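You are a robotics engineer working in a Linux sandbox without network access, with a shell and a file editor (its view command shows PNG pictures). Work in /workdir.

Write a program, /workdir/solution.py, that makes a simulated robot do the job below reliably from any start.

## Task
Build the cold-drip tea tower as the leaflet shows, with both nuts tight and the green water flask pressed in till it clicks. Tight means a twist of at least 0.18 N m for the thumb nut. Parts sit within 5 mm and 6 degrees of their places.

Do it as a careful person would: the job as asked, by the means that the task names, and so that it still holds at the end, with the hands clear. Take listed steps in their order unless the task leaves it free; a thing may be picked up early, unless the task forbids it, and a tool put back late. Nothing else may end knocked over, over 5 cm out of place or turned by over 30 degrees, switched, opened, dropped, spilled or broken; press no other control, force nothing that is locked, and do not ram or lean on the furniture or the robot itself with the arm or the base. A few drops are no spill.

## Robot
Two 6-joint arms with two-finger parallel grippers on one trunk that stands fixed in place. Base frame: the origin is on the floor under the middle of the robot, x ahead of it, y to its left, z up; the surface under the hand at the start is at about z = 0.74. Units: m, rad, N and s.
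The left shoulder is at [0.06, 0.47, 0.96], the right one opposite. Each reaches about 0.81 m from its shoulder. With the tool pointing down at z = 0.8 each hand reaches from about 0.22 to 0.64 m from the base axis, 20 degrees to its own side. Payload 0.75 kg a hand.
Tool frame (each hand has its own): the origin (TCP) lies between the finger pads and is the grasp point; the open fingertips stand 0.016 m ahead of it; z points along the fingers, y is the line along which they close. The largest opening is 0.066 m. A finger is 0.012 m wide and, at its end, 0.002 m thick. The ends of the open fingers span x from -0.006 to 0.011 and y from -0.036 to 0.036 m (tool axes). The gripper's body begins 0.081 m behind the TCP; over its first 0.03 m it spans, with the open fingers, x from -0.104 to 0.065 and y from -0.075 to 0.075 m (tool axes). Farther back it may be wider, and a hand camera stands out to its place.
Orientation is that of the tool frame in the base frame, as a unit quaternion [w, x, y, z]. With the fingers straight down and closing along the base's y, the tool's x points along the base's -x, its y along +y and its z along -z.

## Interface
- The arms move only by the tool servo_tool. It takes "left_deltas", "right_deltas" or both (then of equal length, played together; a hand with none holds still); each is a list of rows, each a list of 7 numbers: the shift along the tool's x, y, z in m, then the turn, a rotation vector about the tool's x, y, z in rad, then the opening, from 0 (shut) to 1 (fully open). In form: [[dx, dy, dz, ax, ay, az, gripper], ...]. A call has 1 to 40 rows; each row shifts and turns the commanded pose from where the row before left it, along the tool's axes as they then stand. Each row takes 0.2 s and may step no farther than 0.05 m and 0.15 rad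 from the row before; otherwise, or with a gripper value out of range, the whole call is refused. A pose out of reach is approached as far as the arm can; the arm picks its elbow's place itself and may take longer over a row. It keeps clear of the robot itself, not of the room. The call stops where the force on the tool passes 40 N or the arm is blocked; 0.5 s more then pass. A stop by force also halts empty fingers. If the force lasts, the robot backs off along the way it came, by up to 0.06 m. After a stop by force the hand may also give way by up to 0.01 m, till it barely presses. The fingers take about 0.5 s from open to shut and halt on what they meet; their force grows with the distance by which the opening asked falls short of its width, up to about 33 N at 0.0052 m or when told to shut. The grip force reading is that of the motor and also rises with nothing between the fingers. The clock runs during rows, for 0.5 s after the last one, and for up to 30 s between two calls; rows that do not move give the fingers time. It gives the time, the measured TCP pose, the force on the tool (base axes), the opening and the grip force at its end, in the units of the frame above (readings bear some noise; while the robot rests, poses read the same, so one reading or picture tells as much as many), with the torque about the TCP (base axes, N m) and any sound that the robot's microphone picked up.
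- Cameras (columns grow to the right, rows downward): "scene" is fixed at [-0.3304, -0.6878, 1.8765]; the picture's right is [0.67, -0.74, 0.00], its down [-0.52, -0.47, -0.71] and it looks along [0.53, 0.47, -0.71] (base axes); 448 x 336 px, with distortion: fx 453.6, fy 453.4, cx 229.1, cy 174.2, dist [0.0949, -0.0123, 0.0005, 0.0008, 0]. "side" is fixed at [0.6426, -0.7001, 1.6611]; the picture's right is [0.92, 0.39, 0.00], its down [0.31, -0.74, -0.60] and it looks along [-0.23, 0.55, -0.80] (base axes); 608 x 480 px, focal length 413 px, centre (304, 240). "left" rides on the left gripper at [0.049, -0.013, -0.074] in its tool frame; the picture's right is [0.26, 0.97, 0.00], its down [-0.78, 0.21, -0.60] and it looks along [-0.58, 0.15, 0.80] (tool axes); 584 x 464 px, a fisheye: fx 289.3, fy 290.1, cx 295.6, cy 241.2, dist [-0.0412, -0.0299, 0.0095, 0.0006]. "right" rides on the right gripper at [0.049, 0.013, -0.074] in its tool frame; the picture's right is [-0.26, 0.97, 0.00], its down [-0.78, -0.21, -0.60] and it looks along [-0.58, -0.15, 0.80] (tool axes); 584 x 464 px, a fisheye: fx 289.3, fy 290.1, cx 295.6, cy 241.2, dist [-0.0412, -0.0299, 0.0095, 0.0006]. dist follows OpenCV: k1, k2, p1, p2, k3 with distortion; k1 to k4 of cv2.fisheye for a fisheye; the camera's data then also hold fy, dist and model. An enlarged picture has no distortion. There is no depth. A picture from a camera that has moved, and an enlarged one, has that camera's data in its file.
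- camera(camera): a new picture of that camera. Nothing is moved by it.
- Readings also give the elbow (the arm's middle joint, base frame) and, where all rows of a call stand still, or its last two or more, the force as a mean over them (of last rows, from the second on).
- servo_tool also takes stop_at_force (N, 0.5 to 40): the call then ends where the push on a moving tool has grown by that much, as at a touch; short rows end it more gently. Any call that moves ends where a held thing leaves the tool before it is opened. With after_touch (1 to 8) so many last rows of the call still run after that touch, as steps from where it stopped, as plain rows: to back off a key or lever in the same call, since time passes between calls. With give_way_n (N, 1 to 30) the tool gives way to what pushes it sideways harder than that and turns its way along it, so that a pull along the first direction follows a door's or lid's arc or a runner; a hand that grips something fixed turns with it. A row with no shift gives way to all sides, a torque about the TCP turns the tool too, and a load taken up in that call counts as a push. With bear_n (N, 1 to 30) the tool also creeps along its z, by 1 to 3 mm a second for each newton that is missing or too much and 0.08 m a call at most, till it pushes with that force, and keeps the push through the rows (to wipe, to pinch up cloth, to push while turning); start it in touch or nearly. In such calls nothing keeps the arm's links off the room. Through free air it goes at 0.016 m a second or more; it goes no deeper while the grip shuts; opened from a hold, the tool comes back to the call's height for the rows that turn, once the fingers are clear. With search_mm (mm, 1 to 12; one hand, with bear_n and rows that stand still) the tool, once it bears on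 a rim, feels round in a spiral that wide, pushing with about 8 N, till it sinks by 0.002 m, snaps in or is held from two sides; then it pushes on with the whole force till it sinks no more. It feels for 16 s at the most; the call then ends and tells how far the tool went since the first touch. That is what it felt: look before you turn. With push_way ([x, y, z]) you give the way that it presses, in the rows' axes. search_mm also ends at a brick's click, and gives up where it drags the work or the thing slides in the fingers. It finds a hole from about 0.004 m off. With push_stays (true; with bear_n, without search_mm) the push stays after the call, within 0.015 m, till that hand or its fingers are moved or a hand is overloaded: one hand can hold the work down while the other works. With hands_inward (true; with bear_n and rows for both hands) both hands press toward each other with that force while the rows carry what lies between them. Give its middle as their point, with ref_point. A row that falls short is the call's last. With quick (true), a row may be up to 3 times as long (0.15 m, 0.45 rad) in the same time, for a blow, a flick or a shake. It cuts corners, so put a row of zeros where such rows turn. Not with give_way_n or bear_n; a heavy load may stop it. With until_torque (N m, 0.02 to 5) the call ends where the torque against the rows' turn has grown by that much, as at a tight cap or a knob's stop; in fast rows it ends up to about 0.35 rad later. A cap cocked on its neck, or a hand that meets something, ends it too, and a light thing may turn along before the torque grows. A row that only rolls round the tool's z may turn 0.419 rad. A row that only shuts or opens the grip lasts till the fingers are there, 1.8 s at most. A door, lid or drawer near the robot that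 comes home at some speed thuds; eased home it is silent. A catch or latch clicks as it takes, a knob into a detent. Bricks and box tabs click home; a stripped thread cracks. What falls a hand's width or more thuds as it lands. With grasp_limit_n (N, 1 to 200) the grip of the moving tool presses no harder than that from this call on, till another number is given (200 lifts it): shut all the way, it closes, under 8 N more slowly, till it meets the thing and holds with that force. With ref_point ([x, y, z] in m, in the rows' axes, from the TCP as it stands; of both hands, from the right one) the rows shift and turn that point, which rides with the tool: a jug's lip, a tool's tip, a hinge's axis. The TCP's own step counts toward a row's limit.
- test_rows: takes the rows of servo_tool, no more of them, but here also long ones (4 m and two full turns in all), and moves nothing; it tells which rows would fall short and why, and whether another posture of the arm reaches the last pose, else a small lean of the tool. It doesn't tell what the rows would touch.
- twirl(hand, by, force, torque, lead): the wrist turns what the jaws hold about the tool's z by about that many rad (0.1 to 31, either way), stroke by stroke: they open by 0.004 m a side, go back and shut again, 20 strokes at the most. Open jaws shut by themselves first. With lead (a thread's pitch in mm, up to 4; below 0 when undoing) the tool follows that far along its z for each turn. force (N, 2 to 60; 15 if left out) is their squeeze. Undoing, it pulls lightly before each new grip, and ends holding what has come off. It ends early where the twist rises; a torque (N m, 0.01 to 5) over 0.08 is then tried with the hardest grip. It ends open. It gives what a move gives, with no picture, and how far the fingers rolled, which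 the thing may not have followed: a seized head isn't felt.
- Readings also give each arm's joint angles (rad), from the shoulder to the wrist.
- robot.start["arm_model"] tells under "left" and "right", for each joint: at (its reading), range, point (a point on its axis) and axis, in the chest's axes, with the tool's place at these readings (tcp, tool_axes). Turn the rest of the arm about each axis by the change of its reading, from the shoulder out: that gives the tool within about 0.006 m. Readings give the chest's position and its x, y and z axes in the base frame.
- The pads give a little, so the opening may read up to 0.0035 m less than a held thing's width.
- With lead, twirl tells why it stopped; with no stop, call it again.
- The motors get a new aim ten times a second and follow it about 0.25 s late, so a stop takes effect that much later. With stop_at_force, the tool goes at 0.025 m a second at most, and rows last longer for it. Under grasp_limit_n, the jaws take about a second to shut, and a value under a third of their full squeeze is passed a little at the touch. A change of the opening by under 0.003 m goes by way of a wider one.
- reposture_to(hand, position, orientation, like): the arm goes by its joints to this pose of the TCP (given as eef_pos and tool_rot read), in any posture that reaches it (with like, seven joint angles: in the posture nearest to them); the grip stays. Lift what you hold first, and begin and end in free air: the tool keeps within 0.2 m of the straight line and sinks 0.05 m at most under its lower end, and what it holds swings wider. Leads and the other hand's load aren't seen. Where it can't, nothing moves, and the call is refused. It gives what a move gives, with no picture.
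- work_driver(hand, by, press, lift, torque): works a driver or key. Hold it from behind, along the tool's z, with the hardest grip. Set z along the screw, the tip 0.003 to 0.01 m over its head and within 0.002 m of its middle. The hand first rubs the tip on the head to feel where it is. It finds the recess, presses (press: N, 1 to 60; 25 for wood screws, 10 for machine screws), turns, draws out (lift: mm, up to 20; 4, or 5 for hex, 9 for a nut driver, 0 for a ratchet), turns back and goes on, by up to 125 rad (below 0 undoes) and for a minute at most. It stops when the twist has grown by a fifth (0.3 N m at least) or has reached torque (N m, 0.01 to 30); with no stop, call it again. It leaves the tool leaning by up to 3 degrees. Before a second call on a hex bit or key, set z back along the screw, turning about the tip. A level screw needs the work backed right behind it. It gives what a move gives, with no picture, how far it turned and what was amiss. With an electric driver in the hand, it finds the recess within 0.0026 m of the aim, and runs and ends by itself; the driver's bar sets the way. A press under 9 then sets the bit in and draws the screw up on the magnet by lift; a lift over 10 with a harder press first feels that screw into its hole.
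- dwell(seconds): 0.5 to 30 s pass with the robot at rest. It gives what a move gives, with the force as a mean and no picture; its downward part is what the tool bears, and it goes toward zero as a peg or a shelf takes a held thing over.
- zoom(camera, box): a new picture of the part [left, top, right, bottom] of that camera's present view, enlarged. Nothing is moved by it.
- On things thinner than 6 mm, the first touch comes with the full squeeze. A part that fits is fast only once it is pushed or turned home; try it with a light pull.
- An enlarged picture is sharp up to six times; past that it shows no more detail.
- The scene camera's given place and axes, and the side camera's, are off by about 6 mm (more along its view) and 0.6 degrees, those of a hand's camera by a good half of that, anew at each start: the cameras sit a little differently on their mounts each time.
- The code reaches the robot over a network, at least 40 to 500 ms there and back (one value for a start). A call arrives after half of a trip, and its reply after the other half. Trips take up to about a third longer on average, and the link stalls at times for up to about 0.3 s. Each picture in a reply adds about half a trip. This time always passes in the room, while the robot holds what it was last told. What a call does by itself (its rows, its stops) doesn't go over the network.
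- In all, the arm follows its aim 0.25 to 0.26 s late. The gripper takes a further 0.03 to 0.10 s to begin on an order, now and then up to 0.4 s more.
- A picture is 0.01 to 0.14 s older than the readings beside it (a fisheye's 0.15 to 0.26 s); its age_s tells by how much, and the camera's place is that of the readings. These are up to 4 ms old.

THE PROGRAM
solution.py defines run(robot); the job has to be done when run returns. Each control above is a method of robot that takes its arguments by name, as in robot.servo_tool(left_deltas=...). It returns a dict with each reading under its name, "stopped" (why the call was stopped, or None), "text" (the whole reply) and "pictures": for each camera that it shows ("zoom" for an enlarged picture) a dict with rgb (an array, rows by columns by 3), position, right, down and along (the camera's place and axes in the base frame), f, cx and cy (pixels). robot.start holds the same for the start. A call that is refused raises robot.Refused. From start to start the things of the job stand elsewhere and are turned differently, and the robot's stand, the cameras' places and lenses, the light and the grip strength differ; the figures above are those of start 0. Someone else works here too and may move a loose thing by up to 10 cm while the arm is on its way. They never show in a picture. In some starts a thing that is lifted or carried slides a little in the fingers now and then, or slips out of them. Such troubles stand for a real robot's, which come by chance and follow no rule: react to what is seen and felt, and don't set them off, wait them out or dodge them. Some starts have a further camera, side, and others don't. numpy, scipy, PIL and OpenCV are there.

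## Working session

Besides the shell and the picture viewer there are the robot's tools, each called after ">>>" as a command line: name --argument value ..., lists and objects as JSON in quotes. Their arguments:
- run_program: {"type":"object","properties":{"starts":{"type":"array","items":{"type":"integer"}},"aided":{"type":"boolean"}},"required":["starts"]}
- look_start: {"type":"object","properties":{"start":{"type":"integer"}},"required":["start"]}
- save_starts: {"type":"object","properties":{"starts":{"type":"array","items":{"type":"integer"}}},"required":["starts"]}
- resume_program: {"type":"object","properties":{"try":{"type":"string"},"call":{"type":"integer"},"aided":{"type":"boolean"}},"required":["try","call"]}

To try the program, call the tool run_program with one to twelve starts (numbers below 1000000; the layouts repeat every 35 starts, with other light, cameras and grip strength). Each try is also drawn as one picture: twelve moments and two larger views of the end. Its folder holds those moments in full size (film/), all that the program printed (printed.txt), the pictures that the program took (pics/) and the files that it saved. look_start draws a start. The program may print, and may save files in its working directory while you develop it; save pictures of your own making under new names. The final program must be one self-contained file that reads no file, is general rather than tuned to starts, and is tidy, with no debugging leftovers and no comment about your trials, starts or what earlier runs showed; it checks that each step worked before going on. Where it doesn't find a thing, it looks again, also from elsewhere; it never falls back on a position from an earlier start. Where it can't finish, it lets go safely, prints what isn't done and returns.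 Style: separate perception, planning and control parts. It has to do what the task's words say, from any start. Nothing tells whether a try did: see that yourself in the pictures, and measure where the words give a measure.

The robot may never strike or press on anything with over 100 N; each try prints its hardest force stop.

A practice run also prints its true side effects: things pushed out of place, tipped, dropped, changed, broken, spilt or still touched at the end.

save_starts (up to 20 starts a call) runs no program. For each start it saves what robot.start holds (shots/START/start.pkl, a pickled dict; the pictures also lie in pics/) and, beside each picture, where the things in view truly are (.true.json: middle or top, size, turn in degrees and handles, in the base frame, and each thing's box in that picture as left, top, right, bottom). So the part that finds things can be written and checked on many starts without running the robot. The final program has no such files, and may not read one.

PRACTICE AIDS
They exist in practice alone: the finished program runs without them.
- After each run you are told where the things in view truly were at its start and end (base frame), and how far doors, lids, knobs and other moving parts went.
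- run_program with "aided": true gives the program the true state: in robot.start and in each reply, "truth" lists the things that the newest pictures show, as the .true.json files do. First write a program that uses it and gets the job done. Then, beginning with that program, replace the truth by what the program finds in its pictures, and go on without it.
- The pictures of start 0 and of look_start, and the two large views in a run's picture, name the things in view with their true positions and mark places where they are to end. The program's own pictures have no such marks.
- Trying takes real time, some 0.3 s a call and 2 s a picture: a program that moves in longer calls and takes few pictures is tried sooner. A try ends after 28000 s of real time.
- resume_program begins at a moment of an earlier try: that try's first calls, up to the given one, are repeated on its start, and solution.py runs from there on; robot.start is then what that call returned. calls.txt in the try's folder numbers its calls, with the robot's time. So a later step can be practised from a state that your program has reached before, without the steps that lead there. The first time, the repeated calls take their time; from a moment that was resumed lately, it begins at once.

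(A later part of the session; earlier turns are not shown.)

```bash
cd /workdir && cat src/35_edges.py
```

```text
# ======================================================================================
# Perception: fitting parts to the edges in pictures
# ======================================================================================

class Outline:
    """The edges of one thing that one view should show."""

    FAINT = 0.008

    def __init__(self, thing, view, screens):
        self.thing, self.view = thing, view
        eye = within(thing.frame, view.eye)
        step = np.clip(5 * length(eye - thing.solid.middle) / view.focal[0], 2 * MM, 4 * MM)
        points, tangents = thing.solid.edges(eye, step)
        places = carry(thing.frame, points)
        keep = view.shows(view.project(places)) & (np.abs((unit(eye - points) * tangents).sum(1)) < 0.97)
        for screen in screens:
            if screen is not thing and keep.any() and self._may_hide(screen):
                keep[keep] = ~screen.hides(places[keep], view.eye, self._margin(screen))
        self.points, self.tangents = points[keep], tangents[keep]

    @staticmethod
    def _margin(screen):
        return -0.2 * MM if isinstance(screen, Thing) else 1.0 * MM

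    def _may_hide(self, screen):
        ways = np.array([screen.middle, self.thing.middle]) - self.view.eye
        reaches = np.array([screen.solid.reach, self.thing.solid.reach]) / length(ways)
        apart = np.arccos(np.clip(unit(ways[0]) @ unit(ways[1]), -1, 1))
        return reaches.max() > 1 or apart < np.arcsin(reaches).sum()

    def match(self, tolerance):
        """Looks across each edge point for the likeliest edge in the picture.

        Gives the points, the pixels by which they move across the edge for a shift, the
        pixels by which they miss, the tolerance in pixels and how clear the edges are.
        """
        places = carry(self.thing.frame, self.points)
        pixels, slopes = self.view.slopes(places)
        along = unit(np.einsum("nij,nj->ni", slopes, self.tangents @ self.thing.frame[:3, :3].T))
        across = along[:, ::-1] * [1, -1]
        rates = np.einsum("ni,nij->nj", across, slopes)
        spread = np.clip(tolerance * length(rates), 0.7, 24)
        reach = int(2.5 * spread.max()) + 3
        steps = np.arange(-reach, reach + 1)
        line = pixels[:, None] + steps[:, None] * across[:, None]
        strip = np.mean([cv2.remap(self.view.tone, np.float32(line + aside * along[:, None]), None,
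                                   cv2.INTER_LINEAR, borderMode=cv2.BORDER_REPLICATE)
                         for aside in (-2.4, -1.2, 0, 1.2, 2.4)], 0)
        contrast = length(strip[:, 2:] - strip[:, :-2]) / 2
        before, here, after = contrast[:, :-2], contrast[:, 1:-1], contrast[:, 2:]
        peak = (here > before) & (here >= after)
        offsets = steps[2:-2] + peak * (before - after) / (2 * np.minimum(before - 2 * here + after, -1e-6))
        clear = peak * here ** 2 / (here ** 2 + (1.5 * self.FAINT) ** 2)
        best = (clear * np.sqrt(here) * np.exp(-0.5 * (offsets / spread[:, None]) ** 2)).argmax(1)
        rows = np.arange(len(best))
        return places, rates, offsets[rows, best], spread, clear[rows, best]

    def support(self):
        """For each edge point, how well the picture bears it out: 0 to 1."""
        _, _, miss, spread, clear = self.match(0.6 * MM)
        return np.minimum(2 * clear, 1) * np.exp(-0.5 * (miss / spread) ** 2)


def outlines_of(things, views, screens):
    found = [Outline(thing, view, pieces + list(screens))
             for view, pieces in ((view, view.robot_pieces()) for view in views) for thing in things
             if view.shows(view.project(carry(thing.frame, thing.solid.skin))).any()]
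    return [outline for outline in found if len(outline.points) >= 6]


def support_of(thing, outlines):
    """The share of a thing's edge points that the pictures bear out, and their number."""
    shares = [outline.support() for outline in outlines if outline.thing is thing]
    return (np.concatenate(shares).mean(), sum(map(len, shares))) if shares else (0.0, 0)


class Fit:
    """Moves things and cameras, each within its spread, till edges and pictures agree.

    `spreads` gives for each thing and view that may move six standard deviations: of the
    shift of its middle and of its turn, in base axes.
    """

    def __init__(self, things, views, screens, spreads, calibration=None):
        self.things, self.views, self.screens, self.calibration = things, views, screens, calibration
        self.slots = {body: slice(6 * i, 6 * i + 6) for i, body in enumerate(spreads)}
        self.prior = np.diag(np.concatenate(list(spreads.values())) ** -2.0)
        self.moved = np.zeros(len(self.prior))
        self.arms = slice(len(self.prior), None)
        if calibration:
            self.prior = block_diag(self.prior, calibration.information)
            self.moved = np.r_[self.moved, calibration.values() - calibration.mean]
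        self.information, self.outlines = self.prior, []

    def solve(self, tolerance, finest=0.3 * MM):
        count = 3 + int(3 * np.log(tolerance / finest))
        for k, tolerance in enumerate(np.r_[np.geomspace(tolerance, finest, count), finest]):
            if k in (0, count // 2):
                self.outlines = outlines_of(self.things, self.views, self.screens)
            self._step(tolerance)
        return self

    def support(self, thing):
        return support_of(thing, self.outlines)

    def doubt(self, thing, point):
        """The standard deviations of the place of a point of a thing."""
        slot = self.slots[thing]
        lever = np.c_[np.eye(3), np.cross(np.eye(3), thing.middle - point)]
        return np.sqrt(np.diag(lever @ np.linalg.inv(self.information)[slot, slot] @ lever.T))

    def _step(self, tolerance):
        information, pull = self.prior.copy(), -self.prior @ self.moved
        for outline in self.outlines:
            thing, view = outline.thing, outline.view
            places, rates, miss, spread, clear = outline.match(tolerance)
            rows = np.zeros((len(miss), len(pull)))
            by_camera = -np.c_[rates, np.cross(places - view.eye, rates)]
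            if thing in self.slots:
                rows[:, self.slots[thing]] = np.c_[rates, np.cross(places - thing.middle, rates)]
            if view in self.slots:
                rows[:, self.slots[view]] = by_camera
            elif self.calibration:
                rows[:, self.arms] = by_camera @ self.calibration.jacobian(view)
            weighted = rows.T * (clear / (1 + (miss / spread) ** 2) ** 2 / spread ** 2 / 2)
            information += weighted @ rows
            pull += weighted @ miss
        step = np.linalg.solve(information, pull)
        self.information, self.moved = information, self.moved + step
        for body, slot in self.slots.items():
            pivot = pose(body.middle if isinstance(body, Thing) else body.eye)
            body.frame = nudged(pivot, step[slot]) @ inverse(pivot) @ body.frame
        if self.calibration:
            self.calibration.shift(step[self.arms], self.views)


def spread_of(level, height, tilt, yaw):
    return np.array([level, level, height, tilt, tilt, yaw])


# ======================================================================================
# Perception: finding parts on the table
# ======================================================================================

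def tint_of(tone):
    return np.stack([tone[..., 0] - tone[..., 1], tone[..., 2] - tone[..., 1], tone[..., 1]], -1)


class Overview:
    """The table from above, as several views agree on it at each height."""

    CELL, LAYER, COARSE = 1.5 * MM, 3 * MM, 8

    def __init__(self, views, low, high):
        self.low = np.array(low, float)
        self.blocks = np.ceil(np.subtract(high, low) / self.CELL / self.COARSE).astype(int)
        self.views, self.layers = views, {}
        self.pictures = [np.dstack([view.tone - self._mat_tone(view, free), free])
                         for view, free in ((view, view.free_pixels(5)) for view in views)]

    @staticmethod
    def _mat_tone(view, free):
        spots = np.mgrid[0.28:0.7:0.01, -0.55:0.5:0.01, TABLE_Z:1].reshape(3, -1).T
        pixels = view.project(spots)
        columns, rows = pixels[view.shows(pixels)].astype(int).T
        tones = view.tone[rows, columns][free[rows, columns] > 0]
        return np.median(tones if len(tones) > 20 else view.tone.reshape(-1, 3), 0)

    def layer(self, index):
        """The edges (as doubled directions) and the tint that the views show on one level."""
        if index not in self.layers:
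            cells = (np.indices(self.blocks).transpose(1, 2, 0) + 0.5) * self.COARSE - 0.5
            spots = np.dstack([self.low + cells * self.CELL,
                               np.full(self.blocks, TABLE_Z + index * self.LAYER)])
            total = np.zeros((*self.blocks * self.COARSE, 6), np.float32)
            for view, picture in zip(self.views, self.pictures):
                self._add_view(total, view, picture, spots)
            mean = total[..., :5] / (total[..., 5:] + 0.05)
            edges = cv2.GaussianBlur(mean[..., :2], (0, 0), 0.7).view(np.complex64)
            self.layers[index] = edges, tint_of(mean[..., 2:])
        return self.layers[index]

    def _add_view(self, total, view, picture, spots):
        sight, pixels, n = view.eye - spots, view.project(spots), self.COARSE
        worth = np.clip(0.3 * sight[..., 2] / length(sight) ** 2, 0, 1) ** 2
        j, i, wide, high = cv2.boundingRect(np.uint8(view.shows(pixels, -10) & (worth > 0.03)))
        if not wide:
            return
        fine = cv2.resize(np.float32(np.dstack([pixels, worth])[i:i + high, j:j + wide]), None, fx=n, fy=n)
        flat = cv2.remap(picture, fine[..., :2], None, cv2.INTER_LINEAR)
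        weight = fine[..., 2] * cv2.erode(np.floor(flat[..., 3]), np.ones((3, 3)))
        dx, dy = (cv2.Sobel(flat, -1, *order, scale=1 / 8) for order in ((0, 1), (1, 0)))
        xx, yy, xy = (cv2.transform(a * b, np.ones((1, 4))) for a, b in ((dx, dx), (dy, dy), (dx, dy)))
        scale = weight / (cv2.dilate(xx + yy, np.ones((3, 3))) + 0.025 ** 2)
        total[i * n:(i + high) * n, j * n:(j + wide) * n] += cv2.merge(
            [(xx - yy) * scale, 2 * xy * scale] + [plane * weight for plane in cv2.split(flat)])

    def candidates(self, kind, rest, count):
        """The likeliest places of a part that lies on the table as `rest` has it, with scores.

        A guess is a cell and a turn. Coarse guesses are sifted by tint, then by edges too;
        the best of them are refined.
        """
        period = kind.period if abs(rest[2, 2]) > 0.99 else 2 * np.pi
        yaws = np.linspace(0, period, int(period * kind.shape.reach / (3 * MM)) + 1, endpoint=False)
        body, shape = Thing(kind, rest), (*self.blocks * self.COARSE, len(yaws))
        top = self._top_of(body)
        likeness = {index: tint_likeness(kind, self.layer(index)[1]) for index in set(self._levels(top))}
        near = cv2.blur(np.float32(np.max(list(likeness.values()), 0)), (35, 35))[::3, ::3]
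        cells = np.argwhere(near >= min(0.06 + kind.shape.reach, near.max())) * 3
        guesses = np.vstack([np.c_[cells, np.full(len(cells), k)] for k in range(0, len(yaws), 2)])
        guesses = guesses[np.argsort(-self._tint_score(guesses, yaws, top[::4], likeness))[:80000]]

        def judged(guesses):
            return (self._edge_score(guesses, yaws, body)
                    * (0.15 + self._tint_score(guesses, yaws, top, likeness)))

        guesses = guesses[np.argsort(-judged(guesses))[:2000]]
        around = np.argwhere(np.ones((3, 3, min(3, len(yaws))))) - 1
        guesses = (guesses[:, None] + around).reshape(-1, 3) % shape
        score = judged(guesses)
        found = []
        for _ in range(count):
            best = guesses[score.argmax()]
            place = pose([*self.low + best[:2] * self.CELL, TABLE_Z], about_z(yaws[best[2]]))
            found.append((score.max(), Thing(kind, place @ rest)))
            score[length(guesses[:, :2] - best[:2]) * self.CELL < 24 * MM] = -1
        return found

    @staticmethod
    def _top_of(body):
        """Some points of a body that show from above."""
        skin = carry(body.frame, body.solid.skin)
        low, high = skin.min(0), skin.max(0)
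        columns = np.mgrid[low[0]:high[0]:11j, low[1]:high[1]:9j, high[2]:0:-MM]
        columns = columns.reshape(3, 99, -1).transpose(1, 2, 0)
        depth = body.distance(columns)
        solid = depth.min(1) < -0.7 * MM
        return columns[solid, (depth[solid] < 0).argmax(1)]

    def _levels(self, points):
        return np.rint(points[:, 2] / self.LAYER).astype(int)

    def _cells(self, guesses, yaws, point):
        """Flat indices of the cells on which each guess puts a point of the part."""
        turned, width = complex(*point[:2]) * np.exp(1j * yaws) / self.CELL, self.blocks[1] * self.COARSE
        shifts = (np.rint(turned.real) * width + np.rint(turned.imag)).astype(int)
        return guesses[:, 0] * width + guesses[:, 1] + shifts[guesses[:, 2]]

    def _tint_score(self, guesses, yaws, points, likeness):
        return sum(likeness[level].take(self._cells(guesses, yaws, point), mode="clip")
                   for point, level in zip(points, self._levels(points))) / len(points)

    def _edge_score(self, guesses, yaws, body):
        points, tangents = body.edges(np.array([1e-3, 0, 5]), max(body.solid.reach / 14, 3 * MM))
        flat = np.abs(tangents[:, 2]) < 0.5
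        total = 0
        for point, tangent, level in zip(points[flat], tangents[flat], self._levels(points[flat])):
            edges = self.layer(level)[0].take(self._cells(guesses, yaws, point), mode="clip")
            total -= (edges * np.exp(-2j * (heading(tangent) + yaws))[guesses[:, 2]]).real
        return total / flat.sum()


def tint_likeness(kind, tint):
    spread = np.r_[0.04 + 0.25 * np.abs(kind.tint[:2]) + 0.05 * length(kind.tint[:2]), 0.35]
    return np.exp(-0.5 * (((tint - kind.tint) / spread) ** 2).sum(-1))
```

```bash
cd /workdir && cat src/40_scene.py src/60_control.py
```

```text
# ======================================================================================
# Perception: what stands where
# ======================================================================================

TABLE_AREA = np.array([[0.2, -0.72], [0.9, 0.66]])
ON_TABLE = spread_of(10 * MM, 0.1 * MM, 0.001, 0.2)
ON_TOWER = spread_of(1 * MM, 0.5 * MM, 0.006, 0.01)
IN_HAND = spread_of(3 * MM, 3 * MM, 0.04, 0.03)
CAMERA_PLAY = spread_of(1 * MM, 1 * MM, 0.003, 0.003)


def best_views(thing, views, count):
    def worth(view):
        shown = view.shows(view.project(carry(thing.frame, thing.solid.skin))).mean()
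        return shown / length(view.eye - thing.middle)
    return [view for view in sorted(views, key=worth)[-count:] if worth(view) > 0]


def gap_between(first, second):
    return second.distance(carry(first.frame, first.solid.skin)).min()


class Scene:
    """The parts found so far, and the leaflet, which is in the arms' way."""

    def __init__(self, chains):
        self.calibration = Calibration(chains)
        self.things, self.built = [], []
        self.furniture = [Placed(PLATFORM, pose()),
                          Placed(box((200, 1000), (-800, 800), (700, 840)), pose())]

    def all_of(self, kind):
        return [thing for thing in self.things if thing.kind is kind]

    def missing(self):
        return [kind for kind, count in STOCK.items() for _ in range(count - len(self.all_of(kind)))]

    def take_stock(self, views):
        """Calibrates the arms and finds the parts, both from the same views."""
        self.calibration.solve(views)
        for _ in range(2):
            if self.missing() and self.search(views, *TABLE_AREA):
                spreads = dict.fromkeys(self.things, ON_TABLE)
                Fit(self.things, views, self.things, spreads, self.calibration).solve(2 * MM)
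        self.furniture[1:] = [self._leaflet(self.calibration.landmarks)]

    def search(self, views, low, high):
        """Looks for the missing parts in an area of the table; returns those it finds."""
        overview, found = Overview(views, low, high), []
        guesses = [guess for kind in dict.fromkeys(self.missing())
                   for guess in overview.candidates(kind, kind.rest, 3 * STOCK[kind])]
        for score, thing in sorted(guesses, key=lambda guess: -guess[0]):
            if (score > 0.15 and thing.kind in self.missing()
                    and all(min(gap_between(thing, other), gap_between(other, thing)) > -0.5 * MM
                            for other in self.things)
                    and self.confirm(thing, best_views(thing, views, 6))):
                self.things.append(thing)
                found.append(thing)
        return found

    def confirm(self, thing, views):
        """Measures a part on the table anew; tells whether it is there."""
        before = thing.frame
        share, points = Fit([thing], views, self.things, {thing: ON_TABLE}).solve(2.5 * MM).support(thing)
        if share < 0.5 or points < 20:
            thing.frame = before
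        return thing.frame is not before

    def measure_at_tower(self, thing, views):
        """Measures a part at the tower against what is built; tells how well it shows."""
        others = [other for other in self.built if other is not thing]
        spreads = {thing: IN_HAND, **dict.fromkeys(others[1:], ON_TOWER),
                   **dict.fromkeys(views, CAMERA_PLAY)}
        Fit([thing], views, self.things, {thing: IN_HAND}).solve(3 * MM, 1 * MM)
        return Fit([thing] + others, views, self.things, spreads).solve(1.2 * MM).support(thing)[0]

    @staticmethod
    def _leaflet(landmarks):
        """A block behind the leaning plane on which most of the high landmarks lie."""
        points = landmarks[(np.abs(landmarks - [0.8, 0.1, 0.92]) < [0.25, 0.6, 0.13]).all(1)]
        if len(points) < 20:
            return Placed(box((680, 1000), (-150, 500), (740, 1040)), pose())
        trios = points[np.random.default_rng(0).integers(len(points), size=(200, 3))]
        normals = unit(np.cross(trios[:, 1] - trios[:, 0], trios[:, 2] - trios[:, 0]))
        close = np.abs(((points - trios[:, :1]) * normals[:, None]).sum(2)) < 4 * MM
        points = points[close[(close.sum(1) * (length(normals) > 0.9)).argmax()]]
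        normal = np.linalg.svd(points - points.mean(0), full_matrices=False)[2][2]
        normal *= np.sign(normal[0])
        across = unit(np.cross(UP, normal))
        frame = pose(points.mean(0), np.c_[normal, across, np.cross(normal, across)])
        local = within(frame, points) / MM
        return Placed(box((-2, 150), (local[:, 1].min() - 25, local[:, 1].max() + 25),
                          (-300, local[:, 2].max() + 25)), frame)


# ======================================================================================
# Control: one arm
# ======================================================================================

class Arm:
    """Moves one arm by its readings.

    The joints are soft and stick, so the tool trails its command by some millimetres. Fine
    moves therefore come from above, in small shifts that are corrected one by one.
    """

    FRICTION = np.array([2, 16, 6, 3, 4, 3]) * 1e-3
    STRAIGHT_WRIST = 0.15

    def __init__(self, robot, side):
        self.robot, self.side = robot, side
        self.signs = np.array([-1, 1, 1, -1, 1, -1]) if side == "left" else np.ones(6)
        start, picture = robot.start, robot.start["pictures"][side]
        self.command = self._pose_read(start)
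        mount = inverse(self.command) @ self._camera_read(picture)
        mount[:3, 3] = 0.0485, -0.0129 * SIDES[side], -0.074
        self.picture_offset = picture["position"] - carry(self.command, mount[:3, 3])
        self.chain = Chain(side, (0.06, 0.47 * SIDES[side], 0.96), mount)
        self.sag = np.array([0, 12, 4, 0, 3, 0]) * 1e-3
        self.opening, self.load, self.heard = 1.0, None, []
        self.last_way = np.zeros(3)
        self._read(start)

    # ---- readings

    def _pose_read(self, reply):
        rotation = Rotation.from_quat(np.roll(reply[f"{self.side}_tool_rot"], -1))
        return pose(reply[f"{self.side}_eef_pos"], rotation.as_matrix())

    @staticmethod
    def _camera_read(picture):
        axes = np.c_[picture["right"], picture["down"], picture["along"]]
        return pose(picture["position"], Rotation.from_matrix(axes).as_matrix())

    def _read(self, reply):
        """Takes a reply's readings; the tool's position refines the rounded joint angles."""
        q = np.delete(reply[f"{self.side}_joint angles"], 2) * self.signs
        weights = np.repeat([6.0, 0.6], 3)
        slopes = self.chain.jacobian(q) * weights[:, None]
        miss = difference(self._pose_read(reply), self.chain.motor_pose(q)) * weights
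        self.q = q + np.linalg.solve(slopes.T @ slopes + np.eye(6), slopes.T @ miss)
        self.gap = reply[f"{self.side}_finger_gap"]
        self.force = np.array(reply.get(f"{self.side}_mean force", reply[f"{self.side}_force"]))
        self.moment = np.array(reply[f"{self.side}_moment"])

    @property
    def tool(self):
        return self.chain.tool(self.q)

    @property
    def state(self):
        return self.chain, self.q, self.gap

    def look(self, other):
        picture = self.robot.camera(camera=self.side)["pictures"][self.side]
        tool = pose(-self.picture_offset) @ self._camera_read(picture) @ inverse(self.chain.mount)
        q = self.chain.motor_joints(tool, self.q[4] < 0)
        self.q = self.q if np.isnan(q).any() else self.q + wrap(q - self.q)
        return View(picture, self.state, other.state)

    # ---- commands

    def send(self, poses, pace=0.03, rest=0, **options):
        """Leads the command through these poses, at most `pace` a row, and then rests."""
        rows = []
        for goal in poses:
            axes, way = self.command[:3, :3], goal[:3, 3] - self.command[:3, 3]
            swing = turn_of(axes.T @ goal[:3, :3])
            count = int(max(length(way) / pace, length(swing) / min(0.14, 5 * pace))) + 1
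            rows += [[*way @ axes @ turn(swing * k / count) / count, *swing / count, self.opening]
                     for k in range(count)]
            self.command = goal
        rows = np.array(rows + [[0] * 6 + [self.opening]] * rest, float).tolist()
        for first in range(0, len(rows), 40):
            reply = self.robot.servo_tool(**{f"{self.side}_deltas": rows[first:first + 40]}, **options)
            self._read(reply)
            if reply["stopped"] or "out of reach" in reply["text"]:
                self.command = self.chain.motor_pose(self.q - self.sag)
                raise Setback(f"the {self.side} arm stopped: {reply['stopped'] or 'out of reach'}")

    def _reposture(self, q):
        goal = self.chain.motor_pose(q)
        orientation = np.roll(Rotation.from_matrix(goal[:3, :3]).as_quat(), 1)
        try:
            self._read(self.robot.reposture_to(
                hand=self.side, position=goal[:3, 3].tolist(), orientation=orientation.tolist(),
                like=np.insert(q * self.signs, 2, 0).tolist()))
        except self.robot.Refused as refusal:
            raise Setback(f"the {self.side} arm can't change its posture: {refusal}") from None
        self.command = goal

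    def travel(self, path, pace=0.04, rest=0):
        """Goes through the postures by the joints; a straight wrist is passed by reposturing."""
        aims = []
        for start, end in itertools.pairwise([self.q, *path]):
            lead = self.FRICTION * np.tanh((end - start) / 0.01) - self.sag
            stops = [self.chain.motor_pose(q) for q in np.linspace(start, end, 9)]
            twists = np.array([difference(b, a) for a, b in itertools.pairwise(stops)])
            count = 8.3 * max(length(twists[:, :3]).max() / pace,
                              length(twists[:, 3:]).max() / min(0.14, 5 * pace))
            aims += list(np.linspace(start, end, int(count) + 2)[1:] + lead)
        poses, previous, skipped = [], self.q, False
        for q in np.clip(aims, JOINT_LOW + 0.02, JOINT_HIGH - 0.02):
            if abs(q[4]) < self.STRAIGHT_WRIST:
                skipped = True
                continue
            if skipped or q[4] * previous[4] < 0:
                self.send(poses, pace)
                self._reposture(q)
                poses = []
            else:
                poses.append(self.chain.motor_pose(q))
            previous, skipped = q, False
        self.send(poses, pace, rest)
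        self.last_way = np.array([0, 0, -np.sign(end[1] - start[1])])

    def shift(self, way, pace=0.02, rest=0):
        self.send([pose(way @ self.chain.base()[:3, :3]) @ self.command], pace, rest)

    def set_gap(self, gap, force=200):
        self.opening = float(np.clip(gap / FULL_GAP, 0, 1))
        self.send([], rest=2, grasp_limit_n=force)

    # ---- fine moves

    def miss(self, goal, point):
        """The shift of a point of the tool, and the turn, that are left to the goal."""
        return difference(goal @ pose(point), self.tool @ pose(point))

    def square_up(self, goal, point, tolerance=0.012):
        """Turns the tool about one of its points till it is turned as the goal is."""
        for _ in range(5):
            swing = self.miss(goal, point)[3:]
            if length(swing) < tolerance:
                break
            local = pose(rotation=turn(swing @ self.tool[:3, :3]))
            self.send([self.command @ pose(point) @ local @ pose(-np.asarray(point))], 0.02)

    def lower(self, goal, point, tolerance, stride=8 * MM, give=6 * MM):
        """Brings a point of the tool down to where it is at the goal, keeping it plumb above.

        It sinks only while it is within `tolerance` of the plumb line, and gives up where
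        the command has run `give` ahead of it. Returns the height that is left.
        """
        axes = about_z(self.q[0])
        slack = 2 * self.FRICTION[1] * length(self.tool[:3, 3] - self.chain.shoulder)
        ahead, moved = -slack * (self.last_way[2] > 0), np.ones(3)
        for _ in range(25 + int(4 * abs(self.miss(goal, point)[2]) / stride)):
            miss = self.miss(goal, point)[:3] @ axes
            off = np.abs(miss[:2]) > 0.7 * tolerance
            if ahead > give or (miss[2] > -1 * MM and not off.any()):
                break
            way = np.sign(miss[:2])
            extra = np.where(way * self.last_way[:2] < 0, 1.4 * MM,
                             0.5 * MM * (moved[:2] * way < 0.15 * MM))
            step = np.r_[np.where(off, 0.8 * miss[:2] + way * extra, 0.4 * miss[:2]), 0]
            if miss[2] < -1 * MM and length(miss[:2]) < 1.5 * tolerance:
                step[2] = max(miss[2], -stride) + min(ahead, 0) / 2
                self.last_way[2] = -1
            self.last_way[:2][off] = way[off]
            self.shift(axes @ step)
            moved = miss - self.miss(goal, point)[:3] @ axes
            ahead = max(ahead + moved[2] - step[2], min(ahead, 0))
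        return -self.miss(goal, point)[2]

    def slide(self, way, pace=0.015, rest=0):
        """Moves the tool straight by `way`, or as far as the arm reaches."""
        goals = np.array([pose(share * way) @ self.tool for share in np.linspace(0, 1, 4)[1:]])
        path = self.chain.joints(goals, self.q[4] < 0)
        path = path[(path[:, 2] > 0.35) & (np.abs(path - self.q).max(1) < 1.5)]
        if len(path):
            self.travel(path, pace, rest)
```

```bash
cd /workdir && cat src/50_plan.py
```

```text
# ======================================================================================
# Planning: the leaflet's steps and the ways to hold each part
# ======================================================================================

class Setback(Exception):
    """Something did not go as planned; the step has to be tried again."""


class Step(NamedTuple):
    """A part goes onto a `support`: its foot comes `height` mm above the support's foot
    and `aside` mm along the plinth from the middle, after `depth` mm of sliding in."""

    kind: Kind
    support: Kind
    height: float
    depth: float
    aside: float = 0


STEPS = (
    Step(POST, PLINTH, 8, 22, POST_OFFSET),
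    Step(POST, PLINTH, 8, 22, -POST_OFFSET),
    Step(CARAFE, PLINTH, 25, 5),
    Step(FUNNEL, CARAFE, 77, 8),
    Step(SQUARE_SHELF, POST, 133, 144),
    Step(CHAMBER, SQUARE_SHELF, 2, 10),
    Step(SIEVE, CHAMBER, 27, 48),
    Step(TEA_BALL, SIEVE, 53, 5),
    Step(SPREADER, SIEVE, 52, 6),
    Step(ROUND_SHELF, POST, 251, 26),
    Step(NUT, POST, 274, 3, POST_OFFSET),
    Step(NUT, POST, 274, 3, -POST_OFFSET),
    Step(DRIPPER, ROUND_SHELF, -4, 16),
    Step(FLASK, DRIPPER, 25, 15),
    Step(LID, FLASK, 81, 7))


class Grasp(NamedTuple):
    """The tool's pose in a part's frame, the width held, and how much it is disliked."""

    frame: np.ndarray
    width: float
    cost: float


def grasps(width, spots, tilts, azimuths=(0,), pad=9):
    """Grasps with the point `pad` mm ahead of the TCP at each (x, z, cost) of a part."""
    return [Grasp(pose(np.array([x, 0, z]) * MM, aimed(np.radians(azimuth), np.radians(tilt)))
                  @ pose(np.array([-3, 0, -pad]) * MM), width * MM, cost)
            for x, z, cost in spots for tilt in tilts for azimuth in azimuths]


ANY_TILT = range(-90, 91, 10)
STEEP_TILT = range(-50, 51, 10)
GRASPS = {
    POST: grasps(22, [(0, 112, 0), (0, 85, 0.3), (0, 60, 0.8)], range(-130, 131, 10)),
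    CARAFE: grasps(50, [(0, 77, 0)], ANY_TILT),
    FUNNEL: grasps(54, [(0, 14, 0)], ANY_TILT),
    SQUARE_SHELF: grasps(56, [(-x, 10, 0) for x in (60, 68, 76)], (30, 40, 45, 50, 55), pad=11),
    CHAMBER: grasps(54, [(0, 58, 0)], ANY_TILT),
    SIEVE: grasps(54, [(0, 56, 0)], ANY_TILT, pad=11),
    TEA_BALL: grasps(27, [(0, 14, 0)], STEEP_TILT, pad=11),
    SPREADER: grasps(52, [(0, 14, 0)], ANY_TILT, pad=11),
    ROUND_SHELF: grasps(56, [(-x, 10, x / 60) for x in (0, 20, 40, 60, 76)], STEEP_TILT, pad=11),
    NUT: grasps(27.5, [(0, 11, 0)], ANY_TILT, pad=11),
    DRIPPER: grasps(44, [(0, 31, 0)], ANY_TILT, [a + b for a in (90, 270) for b in range(-45, 46, 15)]),
    FLASK: grasps(60, [(0, 68, 0)], ANY_TILT),
    LID: grasps(16, [(0, 23, 0)], STEEP_TILT, pad=11)}


def opening_for(width):
    return min(width + 20 * MM, FULL_GAP)


def lookalikes(kind, frame):
    """The poses in which a part looks the same as in `frame`."""
    angles = np.arange(0, 2 * np.pi - 0.01, kind.period or np.pi / 12)
    return frame @ np.array([pose(rotation=about_z(angle)) for angle in angles])


# ======================================================================================
# Planning: room for the arms
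# ======================================================================================

def strain(q):
    """How awkward postures are for fine work; infinite where they are unfit for it."""
    room = np.concatenate([np.minimum(q - JOINT_LOW, JOINT_HIGH - q) - 0.05,
                           (q[..., 2:3] - 0.45) / 2, (np.abs(q[..., 4:5]) - 0.22) / 2], -1)
    cost = np.exp(-room / 0.12).sum(-1) + 0.06 * (q[..., [3, 5]] ** 2).sum(-1) + 0.3 * (q[..., 4] < 0)
    return np.where((room > 0).all(-1), cost, np.inf)


@functools.cache
def skin_of(solid, step):
    return solid.skin(step)


class Clearance:
    """Tells how much room one arm, and what it holds, has to spare among obstacles."""

    PLENTY = 30 * MM

    def __init__(self, chain, gap, obstacles, load=None):
        self.chain, self.obstacles = chain, list(obstacles)
        self.middles = np.array([obstacle.middle for obstacle in self.obstacles])
        self.reaches = np.array([obstacle.solid.reach for obstacle in self.obstacles])
        skins = [carry(piece.frame, skin_of(piece.solid, (7 if k < 4 else 12) * MM))
                 for k, piece in enumerate(hand_pieces(chain.side, gap))]
        self.hand = np.vstack(skins)
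        self.margins = np.interp(self.hand[:, 2], [-0.16, -0.08, 0], np.array([10, 4, 0.5]) * MM)
        if load is not None:
            self.hand = np.vstack([self.hand, carry(load.frame, load.solid.skin)])
            self.margins = np.r_[self.margins, np.zeros(len(load.solid.skin))]
        self.limb = skin_of(ARM_PIECE, 24 * MM)
        self.margins = np.r_[self.margins, np.full(len(self.limb), 12 * MM)]

    def at(self, q):
        points = np.vstack([carry(self.chain.tool(q), self.hand),
                            carry(self.chain.limbs(q)[0], self.limb)])
        room = min(self.PLENTY, (points[:, 2] - TABLE_Z - self.margins).min())
        near = cdist(self.middles, points) < self.reaches[:, None] + self.PLENTY
        for k in np.flatnonzero(near.any(1)):
            room = min(room, (self.obstacles[k].distance(points[near[k]]) - self.margins[near[k]]).min())
        return room

    def path(self, start, goal):
        """Postures that lead from `start` to `goal` with room to spare."""
        ends = np.array([start, goal])
        allowed = np.array([self.at(start), self.at(goal)]) - 2 * MM

        def travel(a, b):
            return length((b - a) * [0.6, 0.6, 0.45, 0.15, 0.2, 0.1])

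        def free(a, b, room):
            count = int(travel(a, b) / 0.02) + 2
            shares = np.linspace(0, 1, count)[np.argsort((np.arange(count) * 0.618 + 0.5) % 1)]
            return all(self.at(q) >= min(room, *(allowed + 0.15 * travel(ends, q)))
                       for q in a + shares[:, None] * (b - a))

        for room, count in ((20 * MM, 60), (12 * MM, 250)):
            stops = self._detours(start, goal, count)
            stops = np.vstack([ends] + [q for q in stops if self.at(q) >= room])
            cost, checked = travel(stops[:, None], stops) + 0.03, set()
            for _ in range(6 * count):
                total, previous = dijkstra(cost, indices=1, return_predecessors=True)
                if np.isinf(total[0]):
                    break
                route = [0]
                while route[-1] != 1:
                    route.append(previous[route[-1]])
                for a, b in itertools.pairwise(route):
                    if (a, b) not in checked and not free(stops[a], stops[b], room):
                        cost[a, b] = cost[b, a] = 0
                        break
                    checked.add((a, b))
                else:
                    return stops[route[1:]]
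        raise Setback(f"the {self.chain.side} arm has no free path")

    def _detours(self, start, goal, count):
        """Postures above and behind both ends, and scattered between them."""
        random, stops = np.random.default_rng(count), []
        for q in (start, goal):
            tool = self.chain.tool(q)
            stops += [self.chain.joints(raised(tool, up) @ pose((0, 0, -back)), q[4] < 0)
                      for up in (0, 0.04, 0.1, 0.2) for back in (0, 0.05, 0.12) if up or back]
        between = start + np.clip(random.uniform(-0.2, 1.2, (count, 1)), 0, 1) * (goal - start)
        stops = np.vstack([stops, between + random.normal([0, -0.3, 0.1, 0, 0, 0], 0.3, (count, 6))])
        return stops[((stops > JOINT_LOW + 0.08) & (stops < JOINT_HIGH - 0.08)).all(1)
                     & (stops[:, 2] > 0.5) & (np.abs(stops[:, 4]) > 0.25) & (stops[:, 1] > -0.9)]


# ======================================================================================
# Planning: taking, setting down and watching
# ======================================================================================

class Stance(NamedTuple):
    """How an arm holds a part where it stands; it comes and goes by `rise` straight above."""

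    cost: float
    side: str
    grasp: Grasp
    part: np.ndarray
    flipped: bool
    rise: float

    @property
    def tool(self):
        return self.part @ self.grasp.frame


class Planner:
    def __init__(self, scene, chains):
        self.scene, self.chains = scene, chains

    def obstacles(self, *left_out):
        return self.scene.furniture + [thing for thing in self.scene.things if thing not in left_out]

    def seat(self, step):
        """The pose in which a step's part belongs, on the parts as they now stand."""
        plinth = self.scene.built[0].frame
        yaw = wrap(heading(plinth[:3, 0]) + np.pi / 2, np.pi) - np.pi / 2
        place = carry(pose(plinth[:3, 3], about_z(yaw)), np.array([step.aside, 0, step.height]) * MM)
        spots = np.array([carry(thing.frame, UP * step.height * MM) for thing in self.scene.built
                          if thing.kind is step.support])
        if step.support is POST and not step.aside:
            place, yaw = spots.mean(0), yaw + wrap(heading(spots[1] - spots[0]) - yaw, np.pi)
        elif step.support is not PLINTH:
            place = spots[length((spots - place)[:, :2]).argmin()]
        return pose(place, about_z(yaw))

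    def stances(self, side, thing, grasp, frame, rise):
        """The stances within an arm's reach for a part at `frame`, the easiest first."""
        parts = lookalikes(thing.kind, frame)
        tools = parts @ grasp.frame
        usable = (np.abs(tools[:, 2, 1]) < 0.14) & (tools[:, 2, 2] < 0.4)
        column = np.array([raised(tools[usable], height) for height in (0, rise / 2, rise)])
        found = [Stance(cost, side, grasp, part, flipped, rise) for flipped in (False, True)
                 for cost, part in zip(strain(self.chains[side].joints(column, flipped)).max(0),
                                       parts[usable]) if cost < np.inf]
        return sorted(found, key=lambda stance: stance.cost)

    def roomy(self, thing, stances):
        """The best of these stances, now with the cost of its crampedness; None if none fits."""
        best = None
        if stances:
            chain = self.chains[stances[0].side]
            clearance = Clearance(chain, opening_for(stances[0].grasp.width), self.obstacles(thing))
        for stance in stances:
            if best and stance.cost > best.cost - 0.3:
                break
            room = np.inf
            for height in np.linspace(0, stance.rise, 2 + int(stance.rise / 0.03)):
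                if room > 0:
                    q = chain.joints(raised(stance.tool, height), stance.flipped)
                    room = min(room, clearance.at(q))
            cost = stance.cost + np.exp(-room / (4 * MM))
            if room > 0 and (not best or cost < best.cost):
                best = stance._replace(cost=cost)
        return best

    @staticmethod
    def rise_over(thing, grasp, frame):
        """How far the hand must rise for its fingertips to be well above the part."""
        top = carry(frame, thing.solid.skin)[:, 2].max()
        return top - min(carry(frame @ grasp.frame, (3 * MM, 0, 9 * MM))[2], top) + 40 * MM

    def options(self, thing, frame, depth=0.0):
        """For each arm and grasp, the stances in reach for a part at `frame`."""
        return {(side, k): self.stances(side, thing, grasp, frame,
                                        depth + 25 * MM if depth else self.rise_over(thing, grasp, frame))
                for side in self.chains for k, grasp in enumerate(GRASPS[thing.kind])}

    def carry_between(self, thing, sources, targets, known):
        """The cheapest pair of stances with one grasp, and its cost."""
        def checked(stances):
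            if id(stances) not in known:
                known[id(stances)] = stances, self.roomy(thing, stances)
            return known[id(stances)][1]

        def least(key):
            return sources[key][0].cost + targets[key][0].cost + sources[key][0].grasp.cost

        best, tries = (np.inf, None, None), 0
        for key in sorted((key for key in sources if sources[key] and targets[key]), key=least):
            if least(key) > best[0] or tries > 8:
                break
            if (put := checked(targets[key])) and (take := checked(sources[key])):
                tries += 1
                if take.cost + put.cost + take.grasp.cost < best[0]:
                    best = take.cost + put.cost + take.grasp.cost, take, put
        return best

    def transfer(self, thing, step):
        """The next move of a part: stances to take and to put it, and whether that fits it.

        Where no arm can both take and fit it with ease, it is first set down elsewhere.
        """
        known = {}
        sources = self.options(thing, thing.frame)
        targets = self.options(thing, self.seat(step), step.depth * MM)
        cost, take, put = self.carry_between(thing, sources, targets, known)
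        best, found = (cost - 3.0, take, put, True), 0
        for spot in self.free_spots(thing) if cost > 5.0 else ():
            between = self.options(thing, spot)
            onward = self.carry_between(thing, between, targets, known)[0]
            if onward < best[0]:
                cost, take, put = self.carry_between(thing, sources, between, known)
                found += cost < np.inf
                if onward + cost / 2 < best[0]:
                    best = onward + cost / 2, take, put, False
            if found >= 12:
                break
        if best[1] is None:
            raise Setback("no arm can take it")
        return best[1:]

    def free_spots(self, thing):
        """Poses on the table, clear of everything, where a part may be set down for a while."""
        kind, random = thing.kind, np.random.default_rng(0)
        guesses = random.uniform([0.27, -0.3, -np.pi], [0.52, 0.3, np.pi], (900 if kind.period else 150, 3))
        obstacles, count = self.obstacles(thing), 0
        for x, y, yaw in guesses[np.argsort(length(guesses[:, :2] - [0.35, 0]))]:
            spot = Thing(kind, pose((x, y, TABLE_Z), about_z(yaw)) @ kind.rest)
            if (count < 150 and carry(spot.frame, kind.shape.skin)[:, 0].min() > 0.25
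                    and all(gap_between(spot, other) > 20 * MM for other in obstacles)):
                count += 1
                yield spot.frame

    def viewpoint(self, side, gap, spots, obstacles, away_from=None):
        """A posture from which an arm's camera sees the spots well; None if there is none.

        It looks from another direction than the camera at `away_from` does.
        """
        chain, middle, random = self.chains[side], spots.mean(0), np.random.default_rng(1)
        nearest = 0.15 + 0.8 * length(spots - middle).max()
        low, high = [-np.pi, 0.15, nearest, -np.pi, -0.3], [np.pi, 1.1, nearest + 0.2, np.pi, 0.4]
        guesses = random.uniform(low, high, (4000, 5))
        angles = np.c_[guesses[:, 0], np.pi / 2 + guesses[:, 1], guesses[:, 3]]
        looks = Rotation.from_euler("ZYZ", angles)
        cameras = np.tile(pose(), (len(guesses), 1, 1))
        cameras[:, :3, 3] = middle - looks.apply(UP) * guesses[:, 2:3]
        cameras[:, :3, :3] = (looks * Rotation.from_euler("X", -guesses[:, 4:])).as_matrix()
        postures = chain.joints(cameras @ inverse(chain.eye()))
        cost = strain(postures) + 8 * (guesses[:, 2] - nearest) + 2 * (guesses[:, 1] - 0.55) ** 2
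        if away_from is not None:
            cost += 2 * np.cos(guesses[:, 0] - heading(middle - away_from)) ** 2
        clearance, best = Clearance(chain, gap, obstacles), (np.inf, None)
        for k in np.argsort(cost)[:250]:
            if cost[k] >= best[0]:
                break
            if clearance.at(postures[k]) >= 25 * MM:
                hidden = unit(within(cameras[k], spots))[:, 2] < 0.75
                for screen in obstacles + arm_pieces(chain, postures[k], gap)[:2]:
                    hidden |= screen.hides(spots, cameras[k, :3, 3], 0)
                if cost[k] + 4 * hidden.mean() < best[0]:
                    best = cost[k] + 4 * hidden.mean(), postures[k]
        return best[1]
```

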